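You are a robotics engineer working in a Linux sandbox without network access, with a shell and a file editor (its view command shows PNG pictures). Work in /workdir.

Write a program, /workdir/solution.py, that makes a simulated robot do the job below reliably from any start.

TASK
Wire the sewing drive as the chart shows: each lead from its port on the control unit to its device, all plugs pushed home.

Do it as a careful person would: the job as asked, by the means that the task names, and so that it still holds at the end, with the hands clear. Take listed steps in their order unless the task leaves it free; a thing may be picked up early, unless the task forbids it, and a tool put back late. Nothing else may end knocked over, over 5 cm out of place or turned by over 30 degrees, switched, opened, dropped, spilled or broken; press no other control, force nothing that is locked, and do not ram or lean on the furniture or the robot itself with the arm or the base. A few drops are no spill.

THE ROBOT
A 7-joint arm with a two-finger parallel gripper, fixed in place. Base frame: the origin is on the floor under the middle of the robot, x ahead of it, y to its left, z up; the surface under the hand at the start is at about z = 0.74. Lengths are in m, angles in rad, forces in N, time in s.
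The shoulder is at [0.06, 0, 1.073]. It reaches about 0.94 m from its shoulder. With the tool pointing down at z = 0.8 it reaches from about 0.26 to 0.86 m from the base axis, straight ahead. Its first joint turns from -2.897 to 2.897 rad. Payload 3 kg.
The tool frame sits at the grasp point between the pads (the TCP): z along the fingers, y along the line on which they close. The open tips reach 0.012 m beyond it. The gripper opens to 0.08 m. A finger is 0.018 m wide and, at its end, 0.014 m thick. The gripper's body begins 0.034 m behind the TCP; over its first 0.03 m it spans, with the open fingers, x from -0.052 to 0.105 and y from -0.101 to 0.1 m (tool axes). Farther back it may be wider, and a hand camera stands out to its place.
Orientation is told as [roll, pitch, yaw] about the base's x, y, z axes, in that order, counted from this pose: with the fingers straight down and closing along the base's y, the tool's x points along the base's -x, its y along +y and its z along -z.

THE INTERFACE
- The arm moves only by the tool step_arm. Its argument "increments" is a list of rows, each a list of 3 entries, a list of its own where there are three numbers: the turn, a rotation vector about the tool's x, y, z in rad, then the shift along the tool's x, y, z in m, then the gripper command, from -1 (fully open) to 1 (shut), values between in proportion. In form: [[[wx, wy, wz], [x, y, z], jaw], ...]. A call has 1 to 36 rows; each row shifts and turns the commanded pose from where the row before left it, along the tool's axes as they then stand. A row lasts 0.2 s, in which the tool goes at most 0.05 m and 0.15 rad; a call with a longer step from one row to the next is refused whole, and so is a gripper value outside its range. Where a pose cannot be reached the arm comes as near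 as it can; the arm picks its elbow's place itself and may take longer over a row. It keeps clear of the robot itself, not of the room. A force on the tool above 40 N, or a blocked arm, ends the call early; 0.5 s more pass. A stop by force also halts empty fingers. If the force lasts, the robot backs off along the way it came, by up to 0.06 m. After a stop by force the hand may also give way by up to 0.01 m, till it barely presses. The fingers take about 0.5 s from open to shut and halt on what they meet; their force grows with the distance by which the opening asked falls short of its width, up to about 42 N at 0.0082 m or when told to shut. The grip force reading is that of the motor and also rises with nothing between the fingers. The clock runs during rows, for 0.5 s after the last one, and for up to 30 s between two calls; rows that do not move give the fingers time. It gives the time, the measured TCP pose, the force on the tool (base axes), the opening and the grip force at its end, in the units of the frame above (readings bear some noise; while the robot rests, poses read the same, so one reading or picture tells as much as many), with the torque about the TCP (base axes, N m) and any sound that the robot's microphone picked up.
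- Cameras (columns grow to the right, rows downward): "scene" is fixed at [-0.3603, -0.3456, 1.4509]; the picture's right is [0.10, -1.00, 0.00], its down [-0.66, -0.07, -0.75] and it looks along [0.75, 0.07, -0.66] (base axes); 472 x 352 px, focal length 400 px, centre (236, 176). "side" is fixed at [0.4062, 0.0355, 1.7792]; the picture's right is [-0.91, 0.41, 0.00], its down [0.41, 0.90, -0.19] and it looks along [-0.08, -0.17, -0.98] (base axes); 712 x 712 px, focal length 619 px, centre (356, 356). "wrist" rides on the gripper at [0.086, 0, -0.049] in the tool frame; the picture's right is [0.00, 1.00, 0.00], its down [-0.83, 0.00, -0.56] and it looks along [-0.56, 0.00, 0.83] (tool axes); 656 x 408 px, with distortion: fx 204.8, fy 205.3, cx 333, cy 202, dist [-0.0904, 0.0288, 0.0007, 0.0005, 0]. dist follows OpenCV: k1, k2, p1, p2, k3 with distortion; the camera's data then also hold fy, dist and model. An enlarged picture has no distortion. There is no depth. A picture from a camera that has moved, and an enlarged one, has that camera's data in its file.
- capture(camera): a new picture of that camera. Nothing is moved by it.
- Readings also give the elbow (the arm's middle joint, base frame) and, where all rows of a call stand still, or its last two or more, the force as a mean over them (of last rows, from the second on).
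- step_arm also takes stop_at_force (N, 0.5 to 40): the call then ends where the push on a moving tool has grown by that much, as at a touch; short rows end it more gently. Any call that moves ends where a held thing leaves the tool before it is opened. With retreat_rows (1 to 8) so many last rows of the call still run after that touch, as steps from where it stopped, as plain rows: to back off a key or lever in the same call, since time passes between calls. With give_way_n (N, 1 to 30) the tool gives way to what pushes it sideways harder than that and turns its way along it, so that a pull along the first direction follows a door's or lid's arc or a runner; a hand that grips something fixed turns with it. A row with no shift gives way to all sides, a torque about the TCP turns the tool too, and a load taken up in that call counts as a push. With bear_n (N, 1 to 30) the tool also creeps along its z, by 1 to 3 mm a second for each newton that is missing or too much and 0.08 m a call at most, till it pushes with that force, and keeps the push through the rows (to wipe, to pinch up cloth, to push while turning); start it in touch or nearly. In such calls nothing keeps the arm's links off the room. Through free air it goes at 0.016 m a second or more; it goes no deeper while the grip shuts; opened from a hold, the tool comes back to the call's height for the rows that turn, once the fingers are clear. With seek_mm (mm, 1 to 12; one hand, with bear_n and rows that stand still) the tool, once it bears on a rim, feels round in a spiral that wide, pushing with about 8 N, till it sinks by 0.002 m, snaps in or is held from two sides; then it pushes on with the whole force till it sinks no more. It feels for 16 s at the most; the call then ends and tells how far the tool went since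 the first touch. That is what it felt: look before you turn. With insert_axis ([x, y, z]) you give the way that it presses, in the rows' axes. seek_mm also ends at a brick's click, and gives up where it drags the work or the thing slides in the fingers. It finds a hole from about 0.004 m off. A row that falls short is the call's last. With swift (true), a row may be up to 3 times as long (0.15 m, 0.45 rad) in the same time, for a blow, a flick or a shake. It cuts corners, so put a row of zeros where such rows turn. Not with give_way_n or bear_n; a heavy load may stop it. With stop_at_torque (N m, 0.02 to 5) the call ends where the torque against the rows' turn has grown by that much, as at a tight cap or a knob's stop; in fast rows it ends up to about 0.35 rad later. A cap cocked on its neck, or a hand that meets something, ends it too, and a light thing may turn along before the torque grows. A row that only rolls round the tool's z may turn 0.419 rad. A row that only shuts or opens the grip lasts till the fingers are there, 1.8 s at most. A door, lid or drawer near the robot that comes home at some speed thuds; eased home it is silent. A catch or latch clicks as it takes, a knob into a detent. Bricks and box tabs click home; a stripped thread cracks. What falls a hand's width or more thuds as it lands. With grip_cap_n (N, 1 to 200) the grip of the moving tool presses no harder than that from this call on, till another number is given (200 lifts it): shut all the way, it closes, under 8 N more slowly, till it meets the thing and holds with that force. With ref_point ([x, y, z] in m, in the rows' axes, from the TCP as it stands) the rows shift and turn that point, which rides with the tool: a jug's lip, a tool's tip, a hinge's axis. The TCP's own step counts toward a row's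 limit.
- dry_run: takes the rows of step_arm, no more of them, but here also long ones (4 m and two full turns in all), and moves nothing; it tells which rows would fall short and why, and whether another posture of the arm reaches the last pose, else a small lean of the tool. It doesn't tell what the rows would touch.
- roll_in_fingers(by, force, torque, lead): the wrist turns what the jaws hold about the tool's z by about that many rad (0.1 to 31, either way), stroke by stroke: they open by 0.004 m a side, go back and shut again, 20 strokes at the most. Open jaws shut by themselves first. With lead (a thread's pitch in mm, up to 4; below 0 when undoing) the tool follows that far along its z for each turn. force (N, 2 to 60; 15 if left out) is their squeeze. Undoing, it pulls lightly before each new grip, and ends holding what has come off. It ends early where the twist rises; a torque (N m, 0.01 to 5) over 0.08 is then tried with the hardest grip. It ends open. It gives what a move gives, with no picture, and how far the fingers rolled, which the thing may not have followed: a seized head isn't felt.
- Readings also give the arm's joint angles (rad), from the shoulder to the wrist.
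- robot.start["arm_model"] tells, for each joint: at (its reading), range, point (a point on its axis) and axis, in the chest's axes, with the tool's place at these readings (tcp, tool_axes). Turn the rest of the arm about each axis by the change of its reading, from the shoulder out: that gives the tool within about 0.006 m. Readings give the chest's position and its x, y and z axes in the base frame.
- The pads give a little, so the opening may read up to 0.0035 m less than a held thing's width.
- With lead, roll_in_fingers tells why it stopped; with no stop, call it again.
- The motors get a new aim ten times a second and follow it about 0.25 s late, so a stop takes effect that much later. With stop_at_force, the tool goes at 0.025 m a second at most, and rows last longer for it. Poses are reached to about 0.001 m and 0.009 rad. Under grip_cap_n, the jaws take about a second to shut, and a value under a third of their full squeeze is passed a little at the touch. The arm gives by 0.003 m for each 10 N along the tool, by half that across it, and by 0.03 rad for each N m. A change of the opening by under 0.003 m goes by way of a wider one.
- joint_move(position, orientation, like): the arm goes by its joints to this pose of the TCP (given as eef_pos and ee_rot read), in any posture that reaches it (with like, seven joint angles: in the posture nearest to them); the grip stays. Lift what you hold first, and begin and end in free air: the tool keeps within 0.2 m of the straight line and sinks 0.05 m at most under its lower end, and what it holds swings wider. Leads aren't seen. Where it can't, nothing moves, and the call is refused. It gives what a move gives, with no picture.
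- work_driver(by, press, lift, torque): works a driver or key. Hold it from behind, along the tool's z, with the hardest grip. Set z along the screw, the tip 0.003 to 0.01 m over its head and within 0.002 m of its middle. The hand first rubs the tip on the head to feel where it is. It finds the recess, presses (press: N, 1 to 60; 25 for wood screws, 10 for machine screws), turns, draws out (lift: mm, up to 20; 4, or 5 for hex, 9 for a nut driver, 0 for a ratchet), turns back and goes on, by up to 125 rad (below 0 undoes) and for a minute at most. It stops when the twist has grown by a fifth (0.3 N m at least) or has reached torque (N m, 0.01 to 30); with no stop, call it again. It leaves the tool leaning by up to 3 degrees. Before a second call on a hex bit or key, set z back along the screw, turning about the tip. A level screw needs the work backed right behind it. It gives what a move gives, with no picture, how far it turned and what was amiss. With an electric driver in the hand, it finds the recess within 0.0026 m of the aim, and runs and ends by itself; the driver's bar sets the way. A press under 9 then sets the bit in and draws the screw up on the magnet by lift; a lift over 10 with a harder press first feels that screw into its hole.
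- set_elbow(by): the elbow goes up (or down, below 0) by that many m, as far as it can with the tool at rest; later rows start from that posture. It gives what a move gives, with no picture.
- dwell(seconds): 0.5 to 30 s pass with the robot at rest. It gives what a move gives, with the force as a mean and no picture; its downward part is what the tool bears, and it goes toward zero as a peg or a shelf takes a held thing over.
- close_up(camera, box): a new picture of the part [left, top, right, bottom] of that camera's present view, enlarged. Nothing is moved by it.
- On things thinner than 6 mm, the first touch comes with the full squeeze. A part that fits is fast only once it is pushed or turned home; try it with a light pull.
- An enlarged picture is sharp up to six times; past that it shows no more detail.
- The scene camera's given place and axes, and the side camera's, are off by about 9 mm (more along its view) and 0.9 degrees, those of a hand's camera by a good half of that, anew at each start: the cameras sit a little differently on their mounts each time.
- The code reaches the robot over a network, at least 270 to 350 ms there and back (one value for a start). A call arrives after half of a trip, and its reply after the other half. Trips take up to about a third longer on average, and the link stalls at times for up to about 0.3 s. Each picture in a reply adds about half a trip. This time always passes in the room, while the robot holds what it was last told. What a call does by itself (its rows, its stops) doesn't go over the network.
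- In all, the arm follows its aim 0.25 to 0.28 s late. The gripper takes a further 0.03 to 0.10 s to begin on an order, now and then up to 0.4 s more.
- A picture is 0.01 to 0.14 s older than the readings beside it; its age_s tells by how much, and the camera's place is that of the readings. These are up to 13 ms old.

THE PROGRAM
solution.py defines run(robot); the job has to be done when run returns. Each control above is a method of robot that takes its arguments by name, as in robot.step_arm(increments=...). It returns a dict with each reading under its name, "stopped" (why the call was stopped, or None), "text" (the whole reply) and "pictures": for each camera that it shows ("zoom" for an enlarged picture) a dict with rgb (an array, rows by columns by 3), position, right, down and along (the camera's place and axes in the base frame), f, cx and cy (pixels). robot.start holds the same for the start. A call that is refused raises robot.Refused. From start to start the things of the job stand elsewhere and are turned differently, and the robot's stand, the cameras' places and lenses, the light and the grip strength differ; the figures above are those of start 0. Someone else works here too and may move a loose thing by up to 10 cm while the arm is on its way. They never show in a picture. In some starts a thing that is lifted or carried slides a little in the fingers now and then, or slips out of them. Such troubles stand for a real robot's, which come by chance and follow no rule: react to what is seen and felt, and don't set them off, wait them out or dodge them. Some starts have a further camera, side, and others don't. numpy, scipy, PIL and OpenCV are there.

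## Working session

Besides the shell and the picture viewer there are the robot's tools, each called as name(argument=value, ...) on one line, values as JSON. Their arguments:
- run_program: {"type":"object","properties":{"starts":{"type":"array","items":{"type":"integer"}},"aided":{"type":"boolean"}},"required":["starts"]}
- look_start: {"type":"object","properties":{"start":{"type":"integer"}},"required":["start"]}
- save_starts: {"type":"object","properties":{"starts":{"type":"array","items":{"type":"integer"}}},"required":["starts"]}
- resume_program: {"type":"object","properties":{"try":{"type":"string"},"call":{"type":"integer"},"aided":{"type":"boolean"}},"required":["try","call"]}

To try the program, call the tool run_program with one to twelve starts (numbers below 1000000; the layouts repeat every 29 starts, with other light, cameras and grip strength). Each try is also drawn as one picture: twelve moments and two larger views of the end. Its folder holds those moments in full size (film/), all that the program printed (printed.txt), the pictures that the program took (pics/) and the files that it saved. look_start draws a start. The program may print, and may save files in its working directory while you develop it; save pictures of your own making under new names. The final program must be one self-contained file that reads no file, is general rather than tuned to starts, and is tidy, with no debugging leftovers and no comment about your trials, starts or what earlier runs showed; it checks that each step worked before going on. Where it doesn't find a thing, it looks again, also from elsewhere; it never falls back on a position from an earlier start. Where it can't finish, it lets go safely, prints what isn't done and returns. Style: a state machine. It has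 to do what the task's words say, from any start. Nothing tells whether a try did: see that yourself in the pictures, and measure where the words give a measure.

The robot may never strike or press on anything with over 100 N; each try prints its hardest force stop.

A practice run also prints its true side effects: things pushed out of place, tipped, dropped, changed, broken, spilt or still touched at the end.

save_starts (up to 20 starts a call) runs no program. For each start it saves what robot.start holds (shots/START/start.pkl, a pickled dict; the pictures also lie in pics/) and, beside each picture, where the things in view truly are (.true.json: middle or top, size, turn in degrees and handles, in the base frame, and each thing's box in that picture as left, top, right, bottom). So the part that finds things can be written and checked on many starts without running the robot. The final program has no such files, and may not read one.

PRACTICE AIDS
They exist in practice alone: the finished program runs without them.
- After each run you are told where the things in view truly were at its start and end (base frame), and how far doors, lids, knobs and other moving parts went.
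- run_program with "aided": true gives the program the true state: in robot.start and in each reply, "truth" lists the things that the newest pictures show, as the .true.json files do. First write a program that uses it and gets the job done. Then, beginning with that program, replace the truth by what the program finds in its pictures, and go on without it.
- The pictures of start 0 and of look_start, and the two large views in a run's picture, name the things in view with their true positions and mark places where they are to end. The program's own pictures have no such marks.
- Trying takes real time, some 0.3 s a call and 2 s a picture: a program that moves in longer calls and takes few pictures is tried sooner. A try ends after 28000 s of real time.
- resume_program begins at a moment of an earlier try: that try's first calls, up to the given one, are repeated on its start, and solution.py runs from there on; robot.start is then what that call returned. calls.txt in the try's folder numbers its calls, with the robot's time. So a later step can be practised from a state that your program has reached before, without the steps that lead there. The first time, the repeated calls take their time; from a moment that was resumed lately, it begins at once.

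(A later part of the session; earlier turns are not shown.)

```bash
cd /workdir && cat src/d_plugs.py src/e_leads.py src/z_dev5.py src/z_spy.py lg.sh dev.py
```

```text
# ---------------------------------------------------------------- seeing the plugs

class Bench:
    """Frame on the bench top, under the middle of the ports: (ahead, left, up)."""

    def __init__(self, sockets):
        self.yaw = bearing(sockets[ROW[0]].p - sockets[ROW[-1]].p) - np.pi / 2
        self.axes = attitude(self.yaw)
        self.origin = np.mean([sockets[name].p for name in PORTS], axis=0) - SOCKET_HEIGHT * UP
        self.z = self.origin[2]
        self.colour = None

    def world(self, ahead, left, up=0.0):
        return self.origin + np.stack(np.broadcast_arrays(ahead, left, up), axis=-1) @ self.axes.T

    def local(self, points):
        return (points - self.origin) @ self.axes

    def learn_colour(self, view):
        ahead, left = np.meshgrid(np.linspace(-0.2, -0.04, 40), np.linspace(-0.2, 0.2, 80))
        pixels = view.project(self.world(ahead, left))
        self.colour = np.median(sample(view.rgb, pixels)[view.shows(pixels)], axis=0)


class Plug:
    """The middle of a plug's body and its axes (towards the tip, left, up)."""

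    def __init__(self, colour, p, axes):
        self.colour, self.p, self.axes = colour, np.array(p, float), axes

    @property
    def yaw(self):
        return bearing(self.axes[:, 0])

    def world(self, points):
        return self.p + np.asarray(points) @ self.axes.T

    def box(self, margin=0.0):
        return self.world(np.array(list(itertools.product((-1, 1), repeat=3))) * (PLUG_HALF + margin))

    def moved(self, change):
        return Plug(self.colour, self.world(change[:3]), self.axes @ turn(change[3:]))


def paint_labels(view, bench):
    """For each pixel 1 + the index of the lead's colour that it shows, or 0."""
    logs = np.log((cv2.GaussianBlur(view.rgb.astype(np.float32), (0, 0), 0.7) + 4) / (bench.colour + 4))
    chroma = logs[..., [0, 2]] - logs[..., [1]]
    labels = np.zeros(view.rgb.shape[:2], np.uint8)
    for index, colour in enumerate(COLOURS):
        x, y = np.array(CHROMA[colour]) / np.sum(np.square(CHROMA[colour]))
        along, across = chroma @ [x, y], chroma @ [-y, x]
        labels[(along > 0.38) & (np.abs(across) < 0.5 * along)] = index + 1
    return labels


def outline(plug, eye):
    """Points on the outline of a plug's rounded body as seen from eye, with their normals (plug frame)."""
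    eye = (eye - plug.p) @ plug.axes
    core = PLUG_HALF - PLUG_ROUNDING
    points, normals = [], []
    for axis in range(3):
        others = [k for k in range(3) if k != axis]
        for signs in itertools.product((-1, 1), repeat=2):
            offset = eye[others] - core[others] * signs
            opening = np.arccos(min(1.0, PLUG_ROUNDING / norm(offset)))
            for angle in (bearing(offset) - opening, bearing(offset) + opening):
                normal = np.zeros(3)
                normal[others] = heading(angle)[:2]
                if np.any(normal[others] * signs < 0):
                    continue
                for along in np.linspace(-core[axis], core[axis], int(core[axis] / 0.0005)):
                    point = PLUG_ROUNDING * normal
                    point[others] += core[others] * signs
                    point[axis] = along
                    points.append(point)
                    normals.append(normal)
    return np.array(points), np.array(normals)


def fit_plug(view, bench, guess, spread, reach, usable=None):
    """Fit a plug's outline to the picture.

    spread is how far (m, rad, plug frame) the plug may be from the guess, reach how far (m) edges
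    are sought, and usable picks the outline points to trust. Returns the plug and the share of
    the outline that was met."""
    labels = paint_labels(view, bench)
    own = (labels == COLOURS.index(guess.colour) + 1).astype(np.float32)
    tint = np.exp([CHROMA[guess.colour][0], 0.0, CHROMA[guess.colour][1]])
    strength = (view.rgb / bench.colour @ (tint - tint.mean())).astype(np.float32)
    strength = cv2.GaussianBlur(strength, (0, 0), 0.7)
    change, plug, met = np.zeros(6), guess, 0.0
    for shrink in (1.0, 1.0, 0.5, 0.3, 0.2):
        points, normals = outline(plug, view.p)
        if usable is not None:
            keep = usable(plug.world(points))
            points, normals = points[keep], normals[keep]
        if len(points) < 8:
            return guess, 0.0
        scale = view.f / max((plug.p - view.p) @ view.axes[:, 2], 0.02)
        pixels = view.project(plug.world(points))
        outward = normals @ plug.axes.T @ view.axes[:, :2]
        outward /= norm(outward)[:, None]
        span = max(2, int(0.001 * scale)) * 2
        count = int(max(reach * shrink * scale, 2.5) * 2) + span
        steps = np.arange(-count, count + 1) / 2
        lines = pixels[:, None] + steps[:, None] * outward[:, None]
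        total = np.cumsum(sample(own, lines), axis=1)
        drop = (2 * total[:, span:-span] - total[:, :-2 * span] - total[:, 2 * span:]) / span
        best = np.argmax(drop - 0.2 * np.abs(steps[span:-span]) / steps[-1], axis=1)
        seen = (drop[np.arange(len(best)), best] > 0.6) & view.shows(pixels, 2)
        if seen.sum() < 8:
            return guess, 0.0
        slope = -np.gradient(sample(strength, lines), axis=1)
        offsets = np.array([steps[k] + peak(row[k:k + 2 * span + 1]) / 2 for row, k in zip(slope, best)])
        edges = pixels + offsets[:, None] * outward
        noise = np.hypot(0.6, 0.0001 * scale)

        def misfit(x):
            gaps = view.project(guess.moved(x).world(points[seen])) - edges[seen]
            return np.sum(gaps * outward[seen], axis=1)

        tolerance = max(noise, 0.3 * reach * shrink ** 2 * scale)
        change = least_squares(
            lambda x: np.r_[np.arcsinh(misfit(x) / tolerance) * tolerance / noise / 3, x / spread],
            change, x_scale=spread, max_nfev=15).x
        plug = guess.moved(change)
        met = np.sum(np.abs(misfit(change)) < 2.5 * noise) / len(points)
    return plug, met


# ---------------------------------------------------------------- seeing the leads

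CELL = 0.001
SURVEYED = np.array([[-0.34, -0.40], [0.03, 0.50]])     # near right and far left corner on the bench


class Overhead(View):
    """Views from one place joined into a plan of the bench: rows go ahead, columns to the left."""

    def __init__(self, views, bench, seated):
        self.p, eye = views[0].p, bench.local(views[0].p)
        self.axes = bench.axes @ [[0, 1, 0], [1, 0, 0], [0, 0, -1]]
        self.f = (eye[2] - CABLE_RADIUS) / CELL
        self.centre = ((eye[:2] - SURVEYED[0]) / CELL)[::-1]
        ahead, left = np.meshgrid(*(np.arange(*span, CELL) for span in SURVEYED.T), indexing="ij")
        self.rgb = np.full(ahead.shape + (3,), bench.colour, np.uint8)
        for view in views:
            pixels = view.project(bench.world(ahead, left, CABLE_RADIUS))
            self.rgb[view.shows(pixels)] = sample(view.rgb, pixels)[view.shows(pixels)]
        self.labels = paint_labels(self, bench)
        for index in range(1, len(COLOURS) + 1):
            parts, _ = ndimage.label(self.labels == index)
            self.labels[(parts > 0) & (np.bincount(parts.ravel())[parts] < 25)] = 0
        for plug in seated:
            hull = cv2.convexHull(self.project(plug.box(0.006)).astype(np.int32))
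            cv2.fillConvexPoly(self.labels, hull, len(COLOURS) + 1)

    def mask(self, colour):
        return self.labels == COLOURS.index(colour) + 1


def plug_pattern(yaw, slant, radius):
    """Weights for a plug seen from above at a slant: + on the body and its cone, - around them."""
    axes = attitude(yaw)[:2, :2]

    def drawn(points, shifts=(0,)):
        points = np.concatenate([np.array(points) @ axes.T / CELL + shift for shift in shifts]) + radius
        image = np.zeros((2 * radius + 1,) * 2, np.uint8)
        return cv2.fillConvexPoly(image, cv2.convexHull((points[:, ::-1] * 16).astype(np.int32)), 1, shift=4)

    length, width = PLUG_HALF[:2] - 0.0004
    rear = -length - CONE_LENGTH
    body = drawn(list(itertools.product((-length, length), (-width, width))), (slant * 0.8, -slant * 0.8))
    tail = (drawn([(-length, -0.004), (-length, 0.004), (rear, 0.002), (rear, -0.002)])
            | drawn(list(itertools.product((rear, rear - 0.008), (-0.001, 0.001))))) & (1 - body)
    around = cv2.dilate(body, np.ones((11, 11))) & (1 - cv2.dilate(body | tail, np.ones((3, 3))))
    return (0.45 * body / body.sum() + 0.2 * tail / max(tail.sum(), 40)
            - 0.35 * around / around.sum()).astype(np.float32)


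def find_plugs(plan, bench, colour, mass):
    """Up to two plugs of one colour that lie on the bench, the left one first."""
    radius, slack = 42, 8
    evidence = np.pad(plan.mask(colour).astype(np.float32) - (plan.labels == 0), radius + slack)
    size, mass, found = 2 * (radius + slack) + 1, mass.copy(), []
    for _ in range(5):
        _, amount, _, pixel = cv2.minMaxLoc(mass)
        if amount < 0.55:
            break
        cv2.circle(mass, pixel, 16, 0.0, -1)
        patch = evidence[pixel[1]:pixel[1] + size, pixel[0]:pixel[0] + size]
        slant = (pixel - plan.centre)[::-1] / plan.f * PLUG_HALF[2] / CELL
        trials = []
        for yaw in np.radians(np.arange(0, 360, 8)):
            matches = cv2.matchTemplate(patch, plug_pattern(yaw, slant, radius), cv2.TM_CCORR)
            _, match, _, shift = cv2.minMaxLoc(matches)
            trials.append((match, yaw, np.add(pixel, shift) - slack))
        match, yaw, pixel = max(trials, key=lambda trial: trial[0])
        found.append((match, Plug(colour, plan.on_level(pixel, bench.z + PLUG_HALF[2]), attitude(bench.yaw + yaw))))
    plugs = []
    for match, plug in sorted(found, key=lambda item: -item[0]):
        if match > 0.6 and len(plugs) < 2 and all(norm(plug.p - other.p) > 0.016 for other in plugs):
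            plug, met = fit_plug(plan, bench, plug, LYING, 0.004)
            if met > 0.4:
                plugs.append(plug)
    return sorted(plugs, key=lambda plug: -bench.local(plug.p)[1])


def trace_cable(plan, colour, ends):
    """Cells along a cable, from one of the numbered end regions on. Also tells if they reach the other end."""
    own = plan.mask(colour)
    ease = (cv2.GaussianBlur(own.astype(np.float32), (0, 0), 1.5) ** 2
            + 0.15 * ((plan.labels > 0) & ~own) + 0.04)
    passable = cv2.dilate((plan.labels > 0).astype(np.uint8), np.ones((7, 7))) > 0
    cells, ease, ends, own = np.argwhere(passable), ease[passable], ends[passable], own[passable]
    first, second = cKDTree(cells).query_pairs(2.3, output_type="ndarray").T
    effort = norm(cells[first] - cells[second]) * 2 / (ease[first] + ease[second])
    graph = sparse.csr_matrix((effort, (first, second)), shape=(len(cells),) * 2)

    def way(sources, targets, pick):
        cost, before, _ = dijkstra(graph, False, np.flatnonzero(sources), True, min_only=True)
        targets = np.flatnonzero(targets & np.isfinite(cost))
        steps = [targets[pick(cost[targets])]] if len(targets) else []
        while steps and before[steps[-1]] >= 0:
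            steps.append(before[steps[-1]])
        return cells[steps[::-1]]

    line = way(ends == 1, ends == 2, np.argmin)
    if norm(np.diff(line, axis=0)).sum() * CELL > 0.8 * CABLE_LENGTH:
        return line, True
    return way(ends > 0, own, np.argmax), False


class Lead:
    """A lead on the plan. Places are (ahead, left) on the bench.

    line runs along the cable with the inside of its bend on the right, offsets tell how far each
    point of it is past the cable's middle, and hidden counts its points under each other lead."""

    def __init__(self, plan, bench, colour):
        self.colour = colour
        mass = cv2.blur(plan.mask(colour).astype(np.float32), (17, 17))
        self.plugs = find_plugs(plan, bench, colour, mass)
        tips = [bench.local(plug.world([PLUG_HALF[0] + TIP_LENGTH[colour], across, 0]))[:2]
                for plug in self.plugs for across in (-0.005, 0.005)]
        self.places = np.vstack([np.argwhere(plan.mask(colour)) * CELL + SURVEYED[0]] + tips)
        self.line, self.offsets, self.hidden = np.zeros((0, 2)), np.zeros(0), collections.Counter()
        lumps, count = ndimage.label(mass > 0.55)
        if count:
            largest = 1 + np.argsort(-np.bincount(lumps.ravel())[1:])[:2]
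            self.ends = np.array(ndimage.center_of_mass(mass, lumps, largest)) * CELL + SURVEYED[0]
            self._trace(plan, sum((lumps == lump) * (k + 1) for k, lump in enumerate(largest)))

    def _trace(self, plan, ends):
        cells, whole = trace_cable(plan, self.colour, ends)
        if len(cells) < 20:
            return
        self.hidden.update(COLOURS[label - 1] for label in plan.labels[tuple(cells.T)] if 0 < label <= len(COLOURS))
        line = ndimage.gaussian_filter1d(cells * CELL + SURVEYED[0], 2, axis=0, mode="nearest")
        lengths = np.r_[0, np.cumsum(norm(np.diff(line, axis=0)))]
        marks = np.arange(0, lengths[-1], 0.002)
        self.line = np.column_stack([np.interp(marks, lengths, values) for values in line.T])
        self.offsets = marks - (lengths[-1] if whole else CABLE_LENGTH) / 2
        ahead, left = (self.line - self.line.mean(0)).T
        if np.sum(ahead[:-1] * left[1:] - ahead[1:] * left[:-1]) > 0:
            self.line, self.offsets = self.line[::-1], -self.offsets[::-1]

    def lies_under(self, other):
        return other is not self and self.hidden[other.colour] > other.hidden[self.colour]


def find_cable(view, bench, lead, p, yaw):
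    """The point of a lead's cable next to p, where it heads along yaw; None if the lead has been moved."""
    own = (paint_labels(view, bench) == COLOURS.index(lead.colour) + 1).astype(np.float32)
    plugs = view.project(np.reshape([plug.p for plug in lead.plugs], (1, -1, 3)))
    if view.shows(plugs).sum() == 2 and sample(own, plugs).max() < 0.5:
        return None
    across, along = np.meshgrid(np.linspace(-0.009, 0.009, 37), np.linspace(-0.008, 0.008, 17))
    seen = sample(own, view.project(p + np.stack([along, across, 0 * along + CABLE_RADIUS], -1) @ attitude(yaw).T))
    if np.mean(seen.sum(1) > 4) < 0.8:
        return None
    return p + np.sum(seen * across) / seen.sum() * heading(yaw + np.pi / 2)
import traceback
_fit=fit_plug; _plan=plan_carries
JOB=None
def fit_plug(view,bench,guess,spread,reach,usable=None):
    p,met=_fit(view,bench,guess,spread,reach,usable)
    if not isinstance(view,Overhead):
        log('    fit',guess.colour,'met %.2f'%met,'at',(bench.local(p.p)*1e3).round(1),'d',((p.p-guess.p)@guess.axes*1e3).round(1),'rot',turn_vector(bench.axes.T@p.axes).round(3))
        T=[t for t in (JOB.robot.truth or []) if t['name']==guess.colour+' plug']
        if T:
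            t=min(T,key=lambda t:norm(np.array(t['centre'])-p.p)); log('      truth',(bench.local(np.array(t['centre']))*1e3).round(1),t['tilt'])
    return p,met
def plan_carries(leads,ready,movable,taken):
    r=_plan(leads,ready,movable,taken)
    log('    plan ready',[l.colour for l in ready],'stuck',[l.colour for l in leads if l not in movable],r and [(l.colour,s) for l,s in r]); return r
class Dev(Job):
    def step(s,state):
        log('STATE',state.name,s.robot.n)
        try: r=getattr(s,state.name.lower())()
        except (Trouble,s.robot.Refused) as e:
            log('TROUBLE',state.name,e); print('T',s.robot.n,state.name,e); s.troubles+=1; r=State.RECOVER
        b=s.bench
        if r is State.CHOOSE:
            pickle.dump(dict(cal=s.arm.correction, colour=b.colour, sockets={n:(k.p,k.yaw) for n,k in s.sockets.items()}), open('log.pkl','wb'))
            for c,L in s.leads.items():
                if s.open_sockets(c): log('    lead',c,[(*(b.local(p.p)[:2]*1e3).round().astype(int).tolist(),round(np.degrees(wrap(p.yaw-b.yaw)))) for p in L.plugs],'bend',len(L.line) and (L.line[np.argmin(np.abs(L.offsets))]*1e3).round().tolist(),'len',len(L.line)*2,{k:v for k,v in L.hidden.items() if k!=c})
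        if r is State.PINCH_CABLE: log('    carry',s.lead.colour,s.spot,'handle',s.handle.place.round(3),round(np.degrees(s.handle.yaw)),'s',round(s.handle.offset,3))
        if r is State.GRASP_PLUG: log('    take',s.plug.colour,s.target)
        if r in (State.PUSH_HOME,): log('    gap',round(s.gap()*1e3,1))
        return r
def run(robot):
    global JOB
    JOB=Dev(Spy(robot)); log('shoulder?')
    try: JOB.run()
    except Exception: log(traceback.format_exc()); raise
    log('END',len(JOB.seated),'troubles',JOB.troubles,'calls',JOB.robot.n); print('END',len(JOB.seated),JOB.troubles,JOB.robot.n)

import pickle, time
LOG = open('log.txt', 'w')
def log(*a):
    print(*a, file=LOG); LOG.flush()
class Spy:
    def __init__(s, robot):
        s._r = robot; s.start = robot.start; s.Refused = robot.Refused; s.n = 0; s.truth=None
    def __getattr__(s, name):
        fn = getattr(s._r, name)
        def call(**kw):
            try: r = fn(**kw)
            except s.Refused as e:
                log('   REFUSED', name, e); raise
            s.n += 1
            if 'truth' in r and r.get('pictures'): s.truth = r['truth']
            if 'eef_pos' in r:
                extra = [l for l in r['text'].split('\n') if l.split(':')[0] not in ('time','eef_pos','ee_rot','force','ft_torque','width','grasp_force','joint angles','elbow',"joints allow a turn about the tool's z of",'chest position','chest axes')]
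                log('   #%d %s t=%s p=%s q=%s F=%s w=%s %s' % (s.n, name, r['time'], r['eef_pos'], np.round(r['joint angles'],2).tolist(), r['force'], r['width'], extra or ''))
            elif 'pictures' in r:
                for c, p in r['pictures'].items():
                    pickle.dump((s.n, c, {k: v for k, v in p.items() if k != 'rgb'}, cv2.imencode('.png', np.asarray(p['rgb'])[..., ::-1])[1], r.get('truth')), PICS); PICS.flush()
                log('   #%d %s %s' % (s.n, name, kw.get('camera')))
            return r
        return call
PICS = open('pics.pkl', 'wb')
# lg.sh run from to : log between calls
awk -v a=$2 -v b=$3 '{ if (match($0,/^   #[0-9]+/)) { n=substr($0,5,RLENGTH-4)+0 } if (n>=a && n<=b) print }' runs/$1/log.txt | sed 's/step_arm //' | cut -c1-${4:-230}
import json,glob,cv2,numpy as np,pickle
import lib
def load(f,cal=np.zeros(6)):
    d=json.load(open(f[:-4]+'.json')); d['rgb']=cv2.imread(f)[...,::-1].copy(); return lib.View(d,cal)
def zooms(run): return sorted(glob.glob(run+'/pics/*zoom.png'),key=lambda f:int(f.split('/')[-1].split('_')[0]))
def pics(run,cal=None):
    if cal is None:
        try: cal=pickle.load(open(run+'/log.pkl','rb'))['cal']
        except Exception: cal=np.zeros(6)
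    out={};f=open(run+'/pics.pkl','rb')
    while True:
        try: n,c,d,png,truth=pickle.load(f)
        except Exception: break
        d['rgb']=cv2.imdecode(png,1)[...,::-1].copy(); v=lib.View(d,cal if d['rgb'].shape[1]==656 else np.zeros(6)); v.truth=truth; out[n]=v
    return out
def bench(run):
    L=pickle.load(open(run+'/log.pkl','rb')); S={n:lib.Socket(*s) for n,s in L['sockets'].items()}
    b=lib.Bench(S); b.colour=L.get('colour'); return b,S
def show(run,ns,cols=3,w=560,out='v/a.jpg'):
    from sheet import sheet
    P=pics(run);ims=[]
    for n in ns:
        im=P[n].rgb[...,::-1].copy();cv2.putText(im,str(n),(4,22),0,0.8,(0,255,255),2);ims.append(im)
    sheet(ims,out,cols,(w,w*412//656))
def showall(run,sel,cols=5,size=(400,300)):
    from sheet import sheet
    P=pics(run);ims=[]
    for n in P:
        if sel(n,P[n]):
            im=P[n].rgb[...,::-1].copy();cv2.putText(im,str(n),(4,22),0,0.8,(0,255,255),2);ims.append(im)
    sheet(ims,'v/a.jpg',cols,size)
```

```bash
cd /workdir && ls runs; ls runs/014_start0; grep -v '^   #\|^STATE' runs/014_start6/log.txt | cut -c1-220 | head -150
```

```text
003_start0
004_start0
005_start0
005_start1
005_start2
005_start4
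006_start2
007_start20
008_start20
009_start0
009_start5
010_start0
010_start1
010_start2
010_start3
010_start4
010_start5
010_start6
010_start7
010_start8
010_start9
011_start0
011_start6
011_start8
012_start6
013_start6
014_start0
014_start6
014_start8
calls.txt
film
film.png
log.pkl
log.txt
pics
pics.pkl
printed.txt
solution.py
shoulder?
    lead green [(-122, -39, 17), (-88, -163, 15)] bend [-237.0, -136.0] len 302 {}
    lead yellow [(-41, 387, -11), (-66, 259, -11)] bend [-189.0, 348.0] len 298 {}
    lead red [(-133, -216, 8), (-115, -345, 7)] bend [-257.0, -297.0] len 302 {}
    lead blue [(-70, 141, -33), (-140, 31, -32)] bend [-219.0, 156.0] len 304 {}
    plan ready [] stuck [] [('yellow', 0.405), ('green', 0.275), ('yellow', -0.11), ('red', 0.405), ('blue', -0.265), ('red', 0.08)]
    carry yellow 0.405 handle [-0.189  0.348] 72 s 0.0
    lead green [(-122, -38, 18), (-88, -163, 16)] bend [-237.0, -136.0] len 302 {}
    lead yellow [(-79, 459, -7), (-78, 359, 9)] bend [-218.0, 405.0] len 298 {}
    lead red [(-133, -216, 7), (-115, -344, 7)] bend [-257.0, -298.0] len 302 {}
    lead blue [(-70, 141, -33), (-141, 31, -32)] bend [-218.0, 158.0] len 302 {}
    plan ready [] stuck [] [('green', 0.275), ('yellow', -0.11), ('red', 0.405), ('blue', -0.265), ('red', 0.08)]
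    carry green 0.275 handle [-0.237 -0.136] 104 s -0.0
    lead green [(-77, 301, -21), (-78, 253, 26)] bend [-217.0, 272.0] len 300 {}
    lead yellow [(-79, 459, -7), (-78, 358, 9)] bend [-218.0, 404.0] len 298 {}
    lead red [(-133, -216, 8), (-115, -345, 7)] bend [-257.0, -298.0] len 300 {}
    lead blue [(-70, 141, -32), (-141, 31, -33)] bend [-219.0, 157.0] len 304 {}
    plan ready ['green'] stuck [] [('yellow', -0.11), ('red', 0.405), ('blue', -0.265), ('red', 0.08)]
    carry yellow -0.11 handle [-0.218  0.404] 90 s 0.0
    lead green [(-77, 301, -21), (-79, 253, 26)] bend [-217.0, 272.0] len 300 {}
    lead yellow [(-76, -75, -24), (-79, -154, 16)] bend [-215.0, -106.0] len 304 {}
    lead red [(-133, -216, 8), (-115, -345, 7)] bend [-257.0, -298.0] len 300 {}
    lead blue [(-70, 141, -32), (-141, 31, -33)] bend [-219.0, 157.0] len 304 {}
    plan ready ['green', 'yellow'] stuck [] [('red', 0.405), ('blue', -0.265), ('red', 0.08)]
    carry red 0.405 handle [-0.257 -0.298] 91 s 0.0
    lead green [(-77, 301, -21), (-79, 253, 26)] bend [-217.0, 272.0] len 300 {}
    lead yellow [(-76, -75, -24), (-79, -154, 16)] bend [-215.0, -107.0] len 304 {}
    lead red [(-79, 445, -12), (-77, 384, 20)] bend [-218.0, 405.0] len 300 {}
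    lead blue [(-70, 141, -32), (-141, 31, -33)] bend [-219.0, 157.0] len 304 {}
    plan ready ['green', 'yellow'] stuck [] [('blue', -0.265), ('red', 0.08)]
    carry blue -0.265 handle [-0.219  0.157] 56 s -0.001
    lead green [(-77, 301, -21), (-79, 253, 26)] bend [-217.0, 272.0] len 300 {}
    lead yellow [(-76, -75, -24), (-79, -154, 16)] bend [-215.0, -107.0] len 304 {}
    lead red [(-79, 445, -12), (-77, 384, 20)] bend [-218.0, 404.0] len 300 {}
    lead blue [(-78, -233, -27), (-79, -310, 16)] bend [-211.0, -263.0] len 304 {}
    plan ready ['green', 'yellow', 'blue'] stuck [] [('red', 0.08)]
    carry red 0.08 handle [-0.218  0.404] 91 s -0.0
    lead green [(-77, 301, -21), (-78, 253, 26)] bend [-217.0, 273.0] len 300 {}
    lead yellow [(-76, -75, -24), (-79, -154, 16)] bend [-215.0, -106.0] len 304 {}
    lead red [(-96, 93, 49), (-177, 23, -116)] bend [-193.0, 125.0] len 106 {}
    lead blue [(-78, -233, -27), (-79, -310, 16)] bend [-211.0, -263.0] len 306 {}
    plan ready ['green', 'yellow', 'blue'] stuck [] [('red', 0.08)]
    carry red 0.08 handle [-0.186  0.126] -1 s 0.054
    lead green [(-77, 301, -21), (-79, 253, 26)] bend [-217.0, 272.0] len 300 {}
    lead yellow [(-76, -75, -24), (-79, -154, 16)] bend [-215.0, -106.0] len 304 {}
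    lead red [(-93, 103, -55), (-50, 21, 1)] bend [-197.0, 78.0] len 304 {}
    lead blue [(-78, -233, -27), (-79, -310, 16)] bend [-211.0, -262.0] len 306 {}
    plan ready ['green', 'yellow', 'red', 'blue'] stuck [] []
    take red motor
    fit red met 0.92 at [-93.6 102.2   7.6] d [-0.1 -0.9 -0.3] rot [ 0.012  0.    -0.959]
      truth [-93.3 101.8   7.8] 90
    fit red met 0.86 at [-41.  174.8  36.4] d [-0.1 -0.  -0.1] rot [ 0.001 -0.021 -0.004]
      truth [-40.8 175.2  36.8] 91
    fit red met 0.88 at [-31.6 174.9  32.7] d [-0.2 -0.2 -1.9] rot [-0.003 -0.009  0.004]
      truth [-30.9 175.2  32.8] 90
    fit red met 0.88 at [-32.1 175.   36.2] d [ 0.  0. -0.] rot [-0.003  0.002  0.004]
      truth [-31.6 175.9  36.8] 89
    gap 0.0
    fit red met 0.92 at [-15.2 175.2  35.4] d [ 0.6 -0.  -0.6] rot [-0.002  0.01   0.006]
      truth [-14.7 175.9  35.8] 89
    lead green [(-78, 301, -21), (-79, 253, 26)] bend [-217.0, 272.0] len 300 {}
    lead yellow [(-77, -75, -24), (-80, -155, 16)] bend [-216.0, -107.0] len 304 {}
    lead red [(-50, 21, 2)] bend [-159.0, 108.0] len 308 {}
    lead blue [(-79, -234, -27), (-80, -311, 16)] bend [-212.0, -264.0] len 306 {}
    take red C
    fit red met 0.92 at [-50.4  20.9   7.4] d [-0.  -0.1 -0.5] rot [-0.007 -0.004  0.05 ]
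      truth [-50.3  21.8   7.8] 90
    fit red met 0.88 at [-41.3 -22.   36.7] d [-0.3 -0.2  0.6] rot [-0.001  0.003 -0.001]
      truth [-40.5 -22.1  36.8] 89
    fit red met 0.88 at [-32.6 -22.6  34.7] d [ 0.1  0.  -0. ] rot [ 0.005 -0.002 -0.001]
      truth [-32.  -22.1  34.8] 90
    fit red met 0.88 at [-31.3 -21.9  36. ] d [-0. -0.  0.] rot [-0.001  0.005 -0.   ]
      truth [-30.6 -22.1  36.8] 89
    gap 9.8
    fit red met 0.92 at [-15.5 -22.1  35. ] d [ 0.4 -0.1 -1. ] rot [ 0.002 -0.001  0.008]
      truth [-15.  -22.1  35.8] 90
    lead green [(-77, 301, -21), (-79, 253, 26)] bend [-217.0, 272.0] len 300 {}
    lead yellow [(-76, -75, -24), (-79, -154, 16)] bend [-215.0, -106.0] len 304 {}
    lead blue [(-79, -233, -27), (-80, -310, 16)] bend [-212.0, -262.0] len 304 {}
    plan ready ['green', 'yellow', 'blue'] stuck [] []
    take yellow lamp
    fit yellow met 0.92 at [ -80.4 -153.8    7.2] d [-1.1  0.5 -0.8] rot [-0.005  0.004  0.282]
      truth [ -81.7 -153.5    7.8] 90
    fit yellow met 0.87 at [ -38.2 -160.8   35.6] d [-0.3 -0.1  0.1] rot [-0.001 -0.014 -0.005]
      truth [ -39.3 -160.7   35.8] 90
    fit yellow met 0.87 at [ -29.7 -159.4   36.3] d [ 0.1  0.  -0. ] rot [-0.002 -0.004  0.004]
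      truth [ -30.8 -159.3   36.8] 90
    fit yellow met 0.87 at [ -29.8 -159.1   36. ] d [-0. -0.  0.] rot [-0.003 -0.004 -0.004]
      truth [ -30.8 -159.3   36.8] 90
    fit yellow met 0.87 at [ -29.7 -160.6   35.9] d [ 0.1 -0.  -0. ] rot [0.003 0.001 0.005]
      truth [ -30.8 -160.7   36.8] 89
    fit yellow met 0.87 at [ -29.9 -159.6   36. ] d [-0. -0.  0.] rot [-0.003  0.008 -0.004]
      truth [ -30.8 -159.3   36.8] 89
    gap 6.8
    fit yellow met 0.92 at [ -15.6 -159.9   34.9] d [ 1.1 -0.2 -1.1] rot [0.001 0.003 0.002]
      truth [ -16.7 -159.3   35.8] 89
    lead green [(-77, 301, -21), (-79, 253, 26)] bend [-217.0, 272.0] len 300 {}
    lead yellow [(-76, -72, -31)] bend [-174.0, -121.0] len 308 {}
    lead blue [(-78, -234, -27), (-79, -310, 16)] bend [-211.0, -262.0] len 304 {}
    take yellow B
    fit yellow met 0.92 at [-77.4 -71.6   7.3] d [-1.3 -0.5 -0.6] rot [-0.006  0.002 -0.52 ]
      truth [-78.  -70.8   7.8] 90
    fit yellow met 0.87 at [-36.5  21.5  36.5] d [-0.3 -0.2 -0.1] rot [-0.002 -0.012 -0.001]
      truth [-37.6  21.8  36.8] 90
    fit yellow met 0.87 at [-29.9  22.2  35.3] d [-0.1 -0.   0.1] rot [ 0.    -0.002  0.006]
      truth [-31.2  22.5  35.8] 90
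    fit yellow met 0.87 at [-29.7  22.2  36.5] d [ 0.  0. -0.] rot [-0.006  0.004 -0.003]
      truth [-31.2  22.5  36.8] 89
    fit yellow met 0.87 at [-29.3  21.5  35.3] d [-0.1  0.   0. ] rot [ 0.    -0.001 -0.003]
      truth [-30.5  21.8  35.8] 90
    fit yellow met 0.87 at [-28.5  22.2  35.5] d [ 0.  0. -0.] rot [ 0.    -0.001  0.006]
      truth [-29.8  22.5  35.8] 90
    gap 6.5
    fit yellow met 0.92 at [-15.4  22.2  35.3] d [ 0.7  0.2 -0.7] rot [0.    0.009 0.006]
      truth [-17.1  22.4  35.8] 89
    lead green [(-77, 301, -21), (-78, 253, 27)] bend [-217.0, 274.0] len 298 {}
    lead blue [(-78, -234, -27), (-80, -310, 16)] bend [-211.0, -263.0] len 304 {}
    plan ready ['green', 'blue'] stuck [] []
    take blue lift
    fit blue met 0.92 at [ -81.5 -310.     7.7] d [-1.8  0.6 -0.2] rot [-0.003  0.004  0.3  ]
      truth [ -82.7 -309.8    7.8] 90
    fit blue met 0.88 at [ -37.8 -264.6   36.5] d [-1.3 -0.5  0.1] rot [ 0.001 -0.016  0.004]
      truth [ -38.8 -264.6   35.8] 91
    fit blue met 0.88 at [ -29.5 -265.1   35.7] d [-0.1  0.   0. ] rot [ 0.002 -0.002 -0.004]
      truth [ -30.3 -264.6   35.8] 90
    fit blue met 0.88 at [ -28.7 -264.3   36.4] d [-0.  0.  0.] rot [ 0.002  0.011 -0.003]
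      truth [ -29.6 -263.9   36.8] 89
    gap 6.9
    fit blue met 0.93 at [ -16.7 -264.9   35.6] d [-0.5 -0.4 -0.4] rot [0.015 0.005 0.015]
      truth [ -17.6 -264.6   35.8] 90
    lead green [(-77, 301, -21), (-79, 253, 26)] bend [-217.0, 274.0] len 298 {}
    lead blue [(-77, -221, -63)] bend [-170.0, -224.0] len 374 {}
TROUBLE CHOOSE the free blue plug cannot be taken
    lead green [(-77, 301, -21), (-79, 253, 26)] bend [-217.0, 272.0] len 300 {}
    lead blue [(-77, -221, -63)] bend [-170.0, -223.0] len 374 {}
TROUBLE CHOOSE the free blue plug cannot be taken
    lead green [(-77, 301, -21), (-79, 253, 26)] bend [-217.0, 272.0] len 300 {}
    lead blue [(-77, -221, -64)] bend [-170.0, -224.0] len 374 {}
TROUBLE CHOOSE the free blue plug cannot be taken
    lead green [(-77, 301, -21), (-79, 253, 26)] bend [-217.0, 272.0] len 300 {}
    lead blue [(-77, -221, -64)] bend [-170.0, -224.0] len 374 {}
TROUBLE CHOOSE the free blue plug cannot be taken
    lead green [(-77, 301, -21), (-79, 253, 26)] bend [-217.0, 273.0] len 300 {}
    lead blue [(-77, -221, -63)] bend [-170.0, -224.0] len 374 {}
TROUBLE CHOOSE the free blue plug cannot be taken
END 5 troubles 5 calls 271
```

```bash
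cd /workdir && grep -v '^   #\|^STATE\|fit\|truth' runs/014_start8/log.txt | cut -c1-200 | head -150; echo ------; grep -v '^   #\|^STATE\|fit\|truth' runs/014_start0/log.txt | cut -c1-200 | head -150
```

```text
shoulder?
    lead green [(-99, 86, -1), (-60, -32, 2)] bend [-214.0, 5.0] len 304 {}
    lead yellow [(-95, 356, -15), (-131, 231, -15)] bend [-245.0, 331.0] len 294 {}
    lead red [(-50, -206, 5), (-40, -336, 5)] bend [-179.0, -281.0] len 302 {}
    lead blue [(-45, 22, -33), (-120, -89, -42)] bend [-192.0, 44.0] len 306 {'green': 12}
    plan ready [] stuck [] [('yellow', 0.405), ('green', 0.275), ('blue', -0.11), ('red', 0.08), ('blue', -0.265), ('yellow', -0.11)]
    carry yellow 0.405 handle [-0.245  0.331] 69 s 0.001
    lead green [(-99, 86, -1), (-60, -31, 5)] bend [-214.0, 5.0] len 304 {}
    lead yellow [(-81, 449, -18), (-79, 350, 16)] bend [-214.0, 403.0] len 294 {}
    lead red [(-50, -207, 5), (-39, -336, 5)] bend [-178.0, -281.0] len 304 {}
    lead blue [(-45, 22, -34), (-120, -89, -43)] bend [-191.0, 45.0] len 308 {'green': 12}
    plan ready [] stuck [] [('green', 0.275), ('blue', -0.11), ('red', 0.08), ('blue', -0.265), ('yellow', -0.11)]
    carry green 0.275 handle [-0.191 -0.024] 143 s -0.038
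    lead green [(-158, 341, 3), (-86, 225, 18)] bend [-243.0, 249.0] len 298 {'blue': 6}
    lead yellow [(-81, 450, -20), (-75, 349, 13)] bend [-212.0, 403.0] len 294 {'blue': 19, 'green': 25}
    lead red [(-49, -207, 5), (-39, -337, 5)] bend [-178.0, -281.0] len 304 {}
    lead blue [(-117, 357, -13), (-148, 176, -36)] bend [-247.0, 305.0] len 306 {'green': 10}
    plan ready ['green'] stuck [] [('green', -0.11), ('red', 0.08), ('blue', -0.265), ('green', 0.275), ('yellow', -0.11)]
    carry green -0.11 handle [-0.136  0.211] -164 s -0.12
    lead green [(-57, 33, 6), (-85, -199, -39)] bend [-177.0, -57.0] len 308 {}
    lead yellow [(-81, 450, -20), (-82, 344, 21)] bend [-211.0, 398.0] len 294 {'blue': 5}
    lead red [(-49, -207, 5), (-39, -336, 5)] bend [-178.0, -276.0] len 310 {'green': 20}
    lead blue [(-103, 354, 24), (-125, 201, 9)] bend [-241.0, 267.0] len 306 {}
    plan ready [] stuck [] [('green', -0.11), ('red', 0.08), ('blue', -0.265), ('green', 0.275), ('yellow', -0.11)]
    carry green -0.11 handle [-0.177 -0.057] 97 s 0.001
    lead green [(-80, -97, -36), (-82, -177, 6)] bend [-216.0, -109.0] len 304 {}
    lead yellow [(-81, 449, -20), (-82, 344, 21)] bend [-211.0, 398.0] len 294 {'blue': 6}
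    lead red [(-50, -206, 5), (-39, -336, 5)] bend [-178.0, -281.0] len 302 {}
    lead blue [(-103, 354, 24), (-125, 201, 10)] bend [-242.0, 266.0] len 304 {}
    plan ready [] stuck [] [('red', 0.08), ('blue', -0.265), ('green', 0.275), ('yellow', -0.11)]
    carry red 0.08 handle [-0.178 -0.281] 90 s -0.001
    lead green [(-80, -98, -36), (-82, -177, 6)] bend [-215.0, -110.0] len 306 {}
    lead yellow [(-81, 449, -20), (-82, 344, 21)] bend [-211.0, 397.0] len 294 {'blue': 6}
    lead red [(-67, 121, -10), (-63, 41, 12)] bend [-205.0, 77.0] len 304 {}
    lead blue [(-103, 353, 24), (-125, 201, 9)] bend [-241.0, 267.0] len 304 {}
    plan ready ['red'] stuck [] [('blue', -0.265), ('green', 0.275), ('yellow', -0.11)]
    carry blue -0.265 handle [-0.238  0.28 ] 72 s 0.014
    lead green [(-80, -97, -36), (-82, -177, 6)] bend [-216.0, -109.0] len 304 {}
    lead yellow [(-81, 450, -20), (-82, 344, 22)] bend [-211.0, 398.0] len 294 {}
    lead red [(-67, 121, -11), (-63, 42, 12)] bend [-205.0, 77.0] len 304 {}
    lead blue [(-79, -229, -19), (-75, -300, 16)] bend [-213.0, -263.0] len 304 {}
    plan ready ['red', 'blue'] stuck [] [('green', 0.275), ('yellow', -0.11)]
    carry green 0.275 handle [-0.216 -0.109] 84 s 0.0
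    lead green [(-79, 310, -25), (-79, 230, 22)] bend [-215.0, 274.0] len 298 {}
    lead yellow [(-81, 450, -20), (-82, 344, 22)] bend [-211.0, 397.0] len 292 {'green': 6}
    lead red [(-67, 121, -11), (-62, 42, 12)] bend [-205.0, 77.0] len 304 {}
    lead blue [(-79, -229, -19), (-75, -301, 16)] bend [-213.0, -265.0] len 306 {}
    plan ready ['green', 'red', 'blue'] stuck [] [('green', 0.275), ('yellow', -0.11)]
    carry green 0.275 handle [-0.215  0.274] 91 s 0.001
    lead green [(-78, 300, -30), (-76, 238, 21)] bend [-214.0, 277.0] len 300 {}
    lead yellow [(-81, 449, -20), (-82, 344, 21)] bend [-211.0, 398.0] len 294 {'green': 7}
    lead red [(-67, 121, -10), (-63, 42, 11)] bend [-205.0, 78.0] len 304 {}
    lead blue [(-80, -229, -19), (-75, -301, 16)] bend [-213.0, -264.0] len 304 {}
    plan ready ['green', 'red', 'blue'] stuck [] [('green', 0.275), ('yellow', -0.11)]
    carry green 0.275 handle [-0.214  0.277] 90 s -0.0
    lead green [(-89, 310, -35), (-83, 248, 31)] bend [-217.0, 282.0] len 298 {}
    lead yellow [(-81, 449, -20), (-77, 346, 20)] bend [-210.0, 397.0] len 292 {'green': 6}
    lead red [(-67, 121, -10), (-63, 42, 12)] bend [-205.0, 77.0] len 304 {}
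    lead blue [(-79, -229, -19), (-74, -300, 16)] bend [-213.0, -264.0] len 304 {}
    plan ready ['green', 'red', 'blue'] stuck [] [('green', 0.275), ('yellow', -0.11)]
    carry green 0.275 handle [-0.217  0.282] 93 s 0.001
    lead green [(-76, 306, -19), (-90, 235, 32)] bend [-217.0, 271.0] len 298 {}
    lead yellow [(-81, 450, -20), (-76, 346, 20)] bend [-210.0, 398.0] len 294 {}
    lead red [(-67, 121, -10), (-63, 42, 12)] bend [-205.0, 78.0] len 306 {}
    lead blue [(-79, -229, -19), (-74, -300, 16)] bend [-212.0, -264.0] len 304 {}
    plan ready ['green', 'red', 'blue'] stuck [] [('yellow', -0.11)]
    carry yellow -0.11 handle [-0.21   0.398] 92 s 0.0
    lead green [(-77, 305, -18), (-90, 235, 33)] bend [-218.0, 271.0] len 298 {}
    lead yellow [(-80, -72, -24), (-86, -139, 29)] bend [-218.0, -106.0] len 302 {}
    lead red [(-67, 121, -10), (-63, 42, 12)] bend [-205.0, 77.0] len 304 {}
    lead blue [(-80, -229, -19), (-75, -301, 16)] bend [-213.0, -265.0] len 306 {}
    plan ready ['green', 'yellow', 'red', 'blue'] stuck [] []
    take red motor
    gap 9.3
    lead green [(-76, 306, -18), (-90, 235, 32)] bend [-217.0, 271.0] len 298 {}
    lead yellow [(-80, -72, -24), (-86, -139, 29)] bend [-218.0, -105.0] len 302 {}
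    lead red [(-61, 45, -5)] bend [-169.0, 134.0] len 308 {}
    lead blue [(-79, -228, -19), (-74, -300, 16)] bend [-213.0, -263.0] len 304 {}
    take red C
    gap 9.1
    lead green [(-76, 305, -19), (-90, 235, 32)] bend [-218.0, 271.0] len 298 {}
    lead yellow [(-80, -72, -24), (-86, -139, 29)] bend [-218.0, -105.0] len 302 {}
    lead blue [(-80, -228, -19), (-75, -300, 16)] bend [-213.0, -263.0] len 304 {}
    plan ready ['green', 'yellow', 'blue'] stuck [] []
    take yellow lamp
    gap 1.6
    lead green [(-76, 305, -19), (-90, 234, 33)] bend [-218.0, 270.0] len 298 {}
    lead yellow [(-80, -69, -31)] bend [-175.0, -122.0] len 310 {}
    lead blue [(-79, -229, -19), (-75, -301, 16)] bend [-213.0, -265.0] len 306 {}
    take yellow B
    gap 6.7
    lead green [(-76, 306, -18), (-90, 235, 32)] bend [-218.0, 271.0] len 298 {}
    lead blue [(-79, -229, -19), (-74, -300, 16)] bend [-212.0, -264.0] len 306 {}
    plan ready ['green', 'blue'] stuck [] []
    take blue lift
    gap 0.5
    lead green [(-76, 305, -19), (-90, 235, 32)] bend [-218.0, 271.0] len 298 {}
    lead blue [(-74, -218, -54)] bend [-174.0, -227.0] len 374 {}
TROUBLE CHOOSE the free blue plug cannot be taken
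    lead green [(-76, 305, -19), (-90, 235, 32)] bend [-218.0, 271.0] len 298 {}
    lead blue [(-74, -218, -54)] bend [-173.0, -227.0] len 376 {}
TROUBLE CHOOSE the free blue plug cannot be taken
    lead green [(-76, 305, -18), (-90, 235, 32)] bend [-218.0, 271.0] len 298 {}
    lead blue [(-74, -218, -53)] bend [-173.0, -227.0] len 376 {}
TROUBLE CHOOSE the free blue plug cannot be taken
    lead green [(-76, 305, -19), (-90, 235, 32)] bend [-218.0, 271.0] len 298 {}
    lead blue [(-74, -218, -54)] bend [-173.0, -227.0] len 376 {}
TROUBLE CHOOSE the free blue plug cannot be taken
    lead green [(-76, 305, -19), (-90, 235, 32)] bend [-218.0, 271.0] len 298 {}
    lead blue [(-74, -218, -53)] bend [-173.0, -227.0] len 376 {}
TROUBLE CHOOSE the free blue plug cannot be taken
END 5 troubles 5 calls 336
------
shoulder?
    lead green [(-120, -23, 27), (-58, -136, 29)] bend [-209.0, -145.0] len 300 {}
    lead yellow [(-87, 248, -9), (-107, 120, -9)] bend [-235.0, 202.0] len 300 {'blue': 3}
    lead red [(-196, -193, 30), (-133, -307, 29)] bend [-280.0, -313.0] len 294 {}
    lead blue [(-89, 163, -15), (-125, 38, -16)] bend [-237.0, 138.0] len 306 {}
    plan ready [] stuck [] [('red', 0.405), ('blue', -0.265), ('yellow', 0.08), ('green', 0.275), ('yellow', -0.11), ('red', 0.08)]
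    carry red 0.405 handle [-0.28  -0.313] 113 s -0.0
    lead green [(-120, -23, 29), (-58, -136, 29)] bend [-209.0, -146.0] len 300 {}
    lead yellow [(-88, 248, -8), (-107, 120, -9)] bend [-235.0, 202.0] len 300 {'blue': 3}
    lead red [(-77, 438, -13), (-71, 360, 6)] bend [-216.0, 402.0] len 300 {}
    lead blue [(-89, 163, -16), (-125, 38, -16)] bend [-237.0, 138.0] len 306 {}
    plan ready [] stuck [] [('blue', -0.265), ('yellow', 0.08), ('green', 0.275), ('yellow', -0.11), ('red', 0.08)]
    carry blue -0.265 handle [-0.237  0.138] 72 s 0.0
TROUBLE PINCH_CABLE the blue cable was missed
    lead green [(-120, -23, 32), (-58, -137, 29)] bend [-209.0, -146.0] len 302 {}
    lead yellow [(-88, 248, -9), (-107, 120, -8)] bend [-235.0, 202.0] len 300 {'blue': 3}
    lead red [(-77, 438, -13), (-71, 360, 6)] bend [-216.0, 402.0] len 300 {}
    lead blue [(-89, 163, -16), (-125, 38, -16)] bend [-237.0, 138.0] len 306 {}
    plan ready [] stuck [] [('blue', -0.265), ('yellow', 0.08), ('green', 0.275), ('yellow', -0.11), ('red', 0.08)]
    carry blue -0.265 handle [-0.237  0.138] 72 s 0.0
    lead green [(-120, -23, 33), (-57, -136, 29)] bend [-209.0, -145.0] len 302 {}
    lead yellow [(-87, 248, -9), (-107, 120, -8)] bend [-235.0, 202.0] len 300 {}
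    lead red [(-77, 438, -14), (-71, 360, 6)] bend [-216.0, 403.0] len 302 {}
    lead blue [(-87, -224, -23), (-82, -312, 14)] bend [-216.0, -264.0] len 304 {}
    plan ready ['blue'] stuck [] [('yellow', 0.08), ('green', 0.275), ('yellow', -0.11), ('red', 0.08)]
    carry yellow 0.08 handle [-0.235  0.202] 78 s -0.001
    lead green [(-120, -23, 26), (-58, -136, 29)] bend [-209.0, -146.0] len 302 {}
    lead yellow [(-82, 123, -19), (-79, 38, 21)] bend [-215.0, 76.0] len 300 {}
    lead red [(-77, 438, -14), (-71, 360, 6)] bend [-216.0, 402.0] len 300 {}
    lead blue [(-87, -224, -24), (-82, -312, 14)] bend [-216.0, -265.0] len 304 {}
    plan ready ['blue'] stuck [] [('green', 0.275), ('yellow', -0.11), ('red', 0.08)]
    carry green 0.275 handle [-0.187 -0.168] 152 s -0.032
    lead green [(-56, 325, -3), (-88, 232, 29)] bend [-207.0, 279.0] len 302 {}
    lead yellow [(-82, 123, -19), (-79, 39, 21)] bend [-215.0, 77.0] len 302 {}
    lead red [(-77, 438, -13), (-71, 360, 6)] bend [-216.0, 401.0] len 300 {}
    lead blue [(-86, -224, -24), (-82, -312, 14)] bend [-216.0, -264.0] len 304 {}
    plan ready ['green', 'blue'] stuck [] [('yellow', -0.11), ('red', 0.08)]
    carry yellow -0.11 handle [-0.211  0.096] 72 s 0.02
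    lead green [(-56, 326, -3), (-88, 232, 30)] bend [-207.0, 279.0] len 302 {}
    lead yellow [(-147, -65, -29), (-70, -136, 22)] bend [-229.0, -131.0] len 302 {}
    lead red [(-77, 438, -13), (-71, 361, 6)] bend [-216.0, 403.0] len 302 {}
    lead blue [(-87, -224, -23), (-82, -311, 14)] bend [-216.0, -264.0] len 304 {}
    plan ready ['green', 'yellow', 'blue'] stuck [] [('red', 0.08)]
    carry red 0.08 handle [-0.216  0.403] 92 s 0.0
    lead green [(-56, 325, -3), (-87, 232, 29)] bend [-207.0, 278.0] len 302 {}
    lead yellow [(-147, -65, -30), (-70, -136, 22)] bend [-229.0, -132.0] len 302 {}
    lead red [(-74, 124, -7), (-69, 41, 7)] bend [-214.0, 80.0] len 306 {}
    lead blue [(-87, -224, -23), (-82, -312, 14)] bend [-216.0, -265.0] len 302 {}
    plan ready ['green', 'yellow', 'red', 'blue'] stuck [] []
    take red motor
    gap 8.5
    lead green [(-56, 325, -3), (-88, 232, 30)] bend [-207.0, 278.0] len 300 {}
    lead yellow [(-147, -65, -27), (-70, -136, 22)] bend [-229.0, -131.0] len 302 {}
    lead red [(-67, 43, -9)] bend [-173.0, 140.0] len 308 {}
    lead blue [(-87, -224, -23), (-82, -311, 14)] bend [-216.0, -264.0] len 304 {}
    take red C
    gap -1.0
    lead green [(-56, 325, -3), (-88, 232, 29)] bend [-207.0, 278.0] len 302 {}
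    lead yellow [(-147, -65, -30), (-70, -136, 22)] bend [-229.0, -132.0] len 302 {}
    lead blue [(-87, -224, -24), (-82, -312, 14)] bend [-216.0, -264.0] len 304 {}
    plan ready ['green', 'yellow', 'blue'] stuck [] []
    take yellow lamp
    gap 5.8
    lead green [(-56, 326, -3), (-88, 232, 30)] bend [-207.0, 279.0] len 302 {}
    lead yellow [(-132, -52, -8)] bend [-182.0, -148.0] len 306 {}
    lead blue [(-87, -224, -24), (-82, -311, 14)] bend [-216.0, -264.0] len 304 {}
    take yellow B
    gap 4.9
    lead green [(-56, 325, -3), (-88, 232, 29)] bend [-207.0, 279.0] len 302 {}
    lead blue [(-87, -224, -24), (-82, -312, 14)] bend [-216.0, -265.0] len 304 {}
    plan ready ['green', 'blue'] stuck [] []
    take blue lift
    gap -0.3
    lead green [(-56, 325, -3), (-88, 232, 29)] bend [-207.0, 278.0] len 300 {}
    lead blue [(-87, -212, -61)] bend [-173.0, -227.0] len 316 {}
    take blue D
    gap 6.5
    lead green [(-56, 325, -3), (-87, 232, 30)] bend [-207.0, 278.0] len 300 {}
    plan ready ['green'] stuck [] []
    take green treadle
    gap 9.3
    lead green [(-87, 229, 51)] bend [-179.0, 259.0] len 366 {}
    take green A
    gap 9.8
END 8 troubles 1 calls 335
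```

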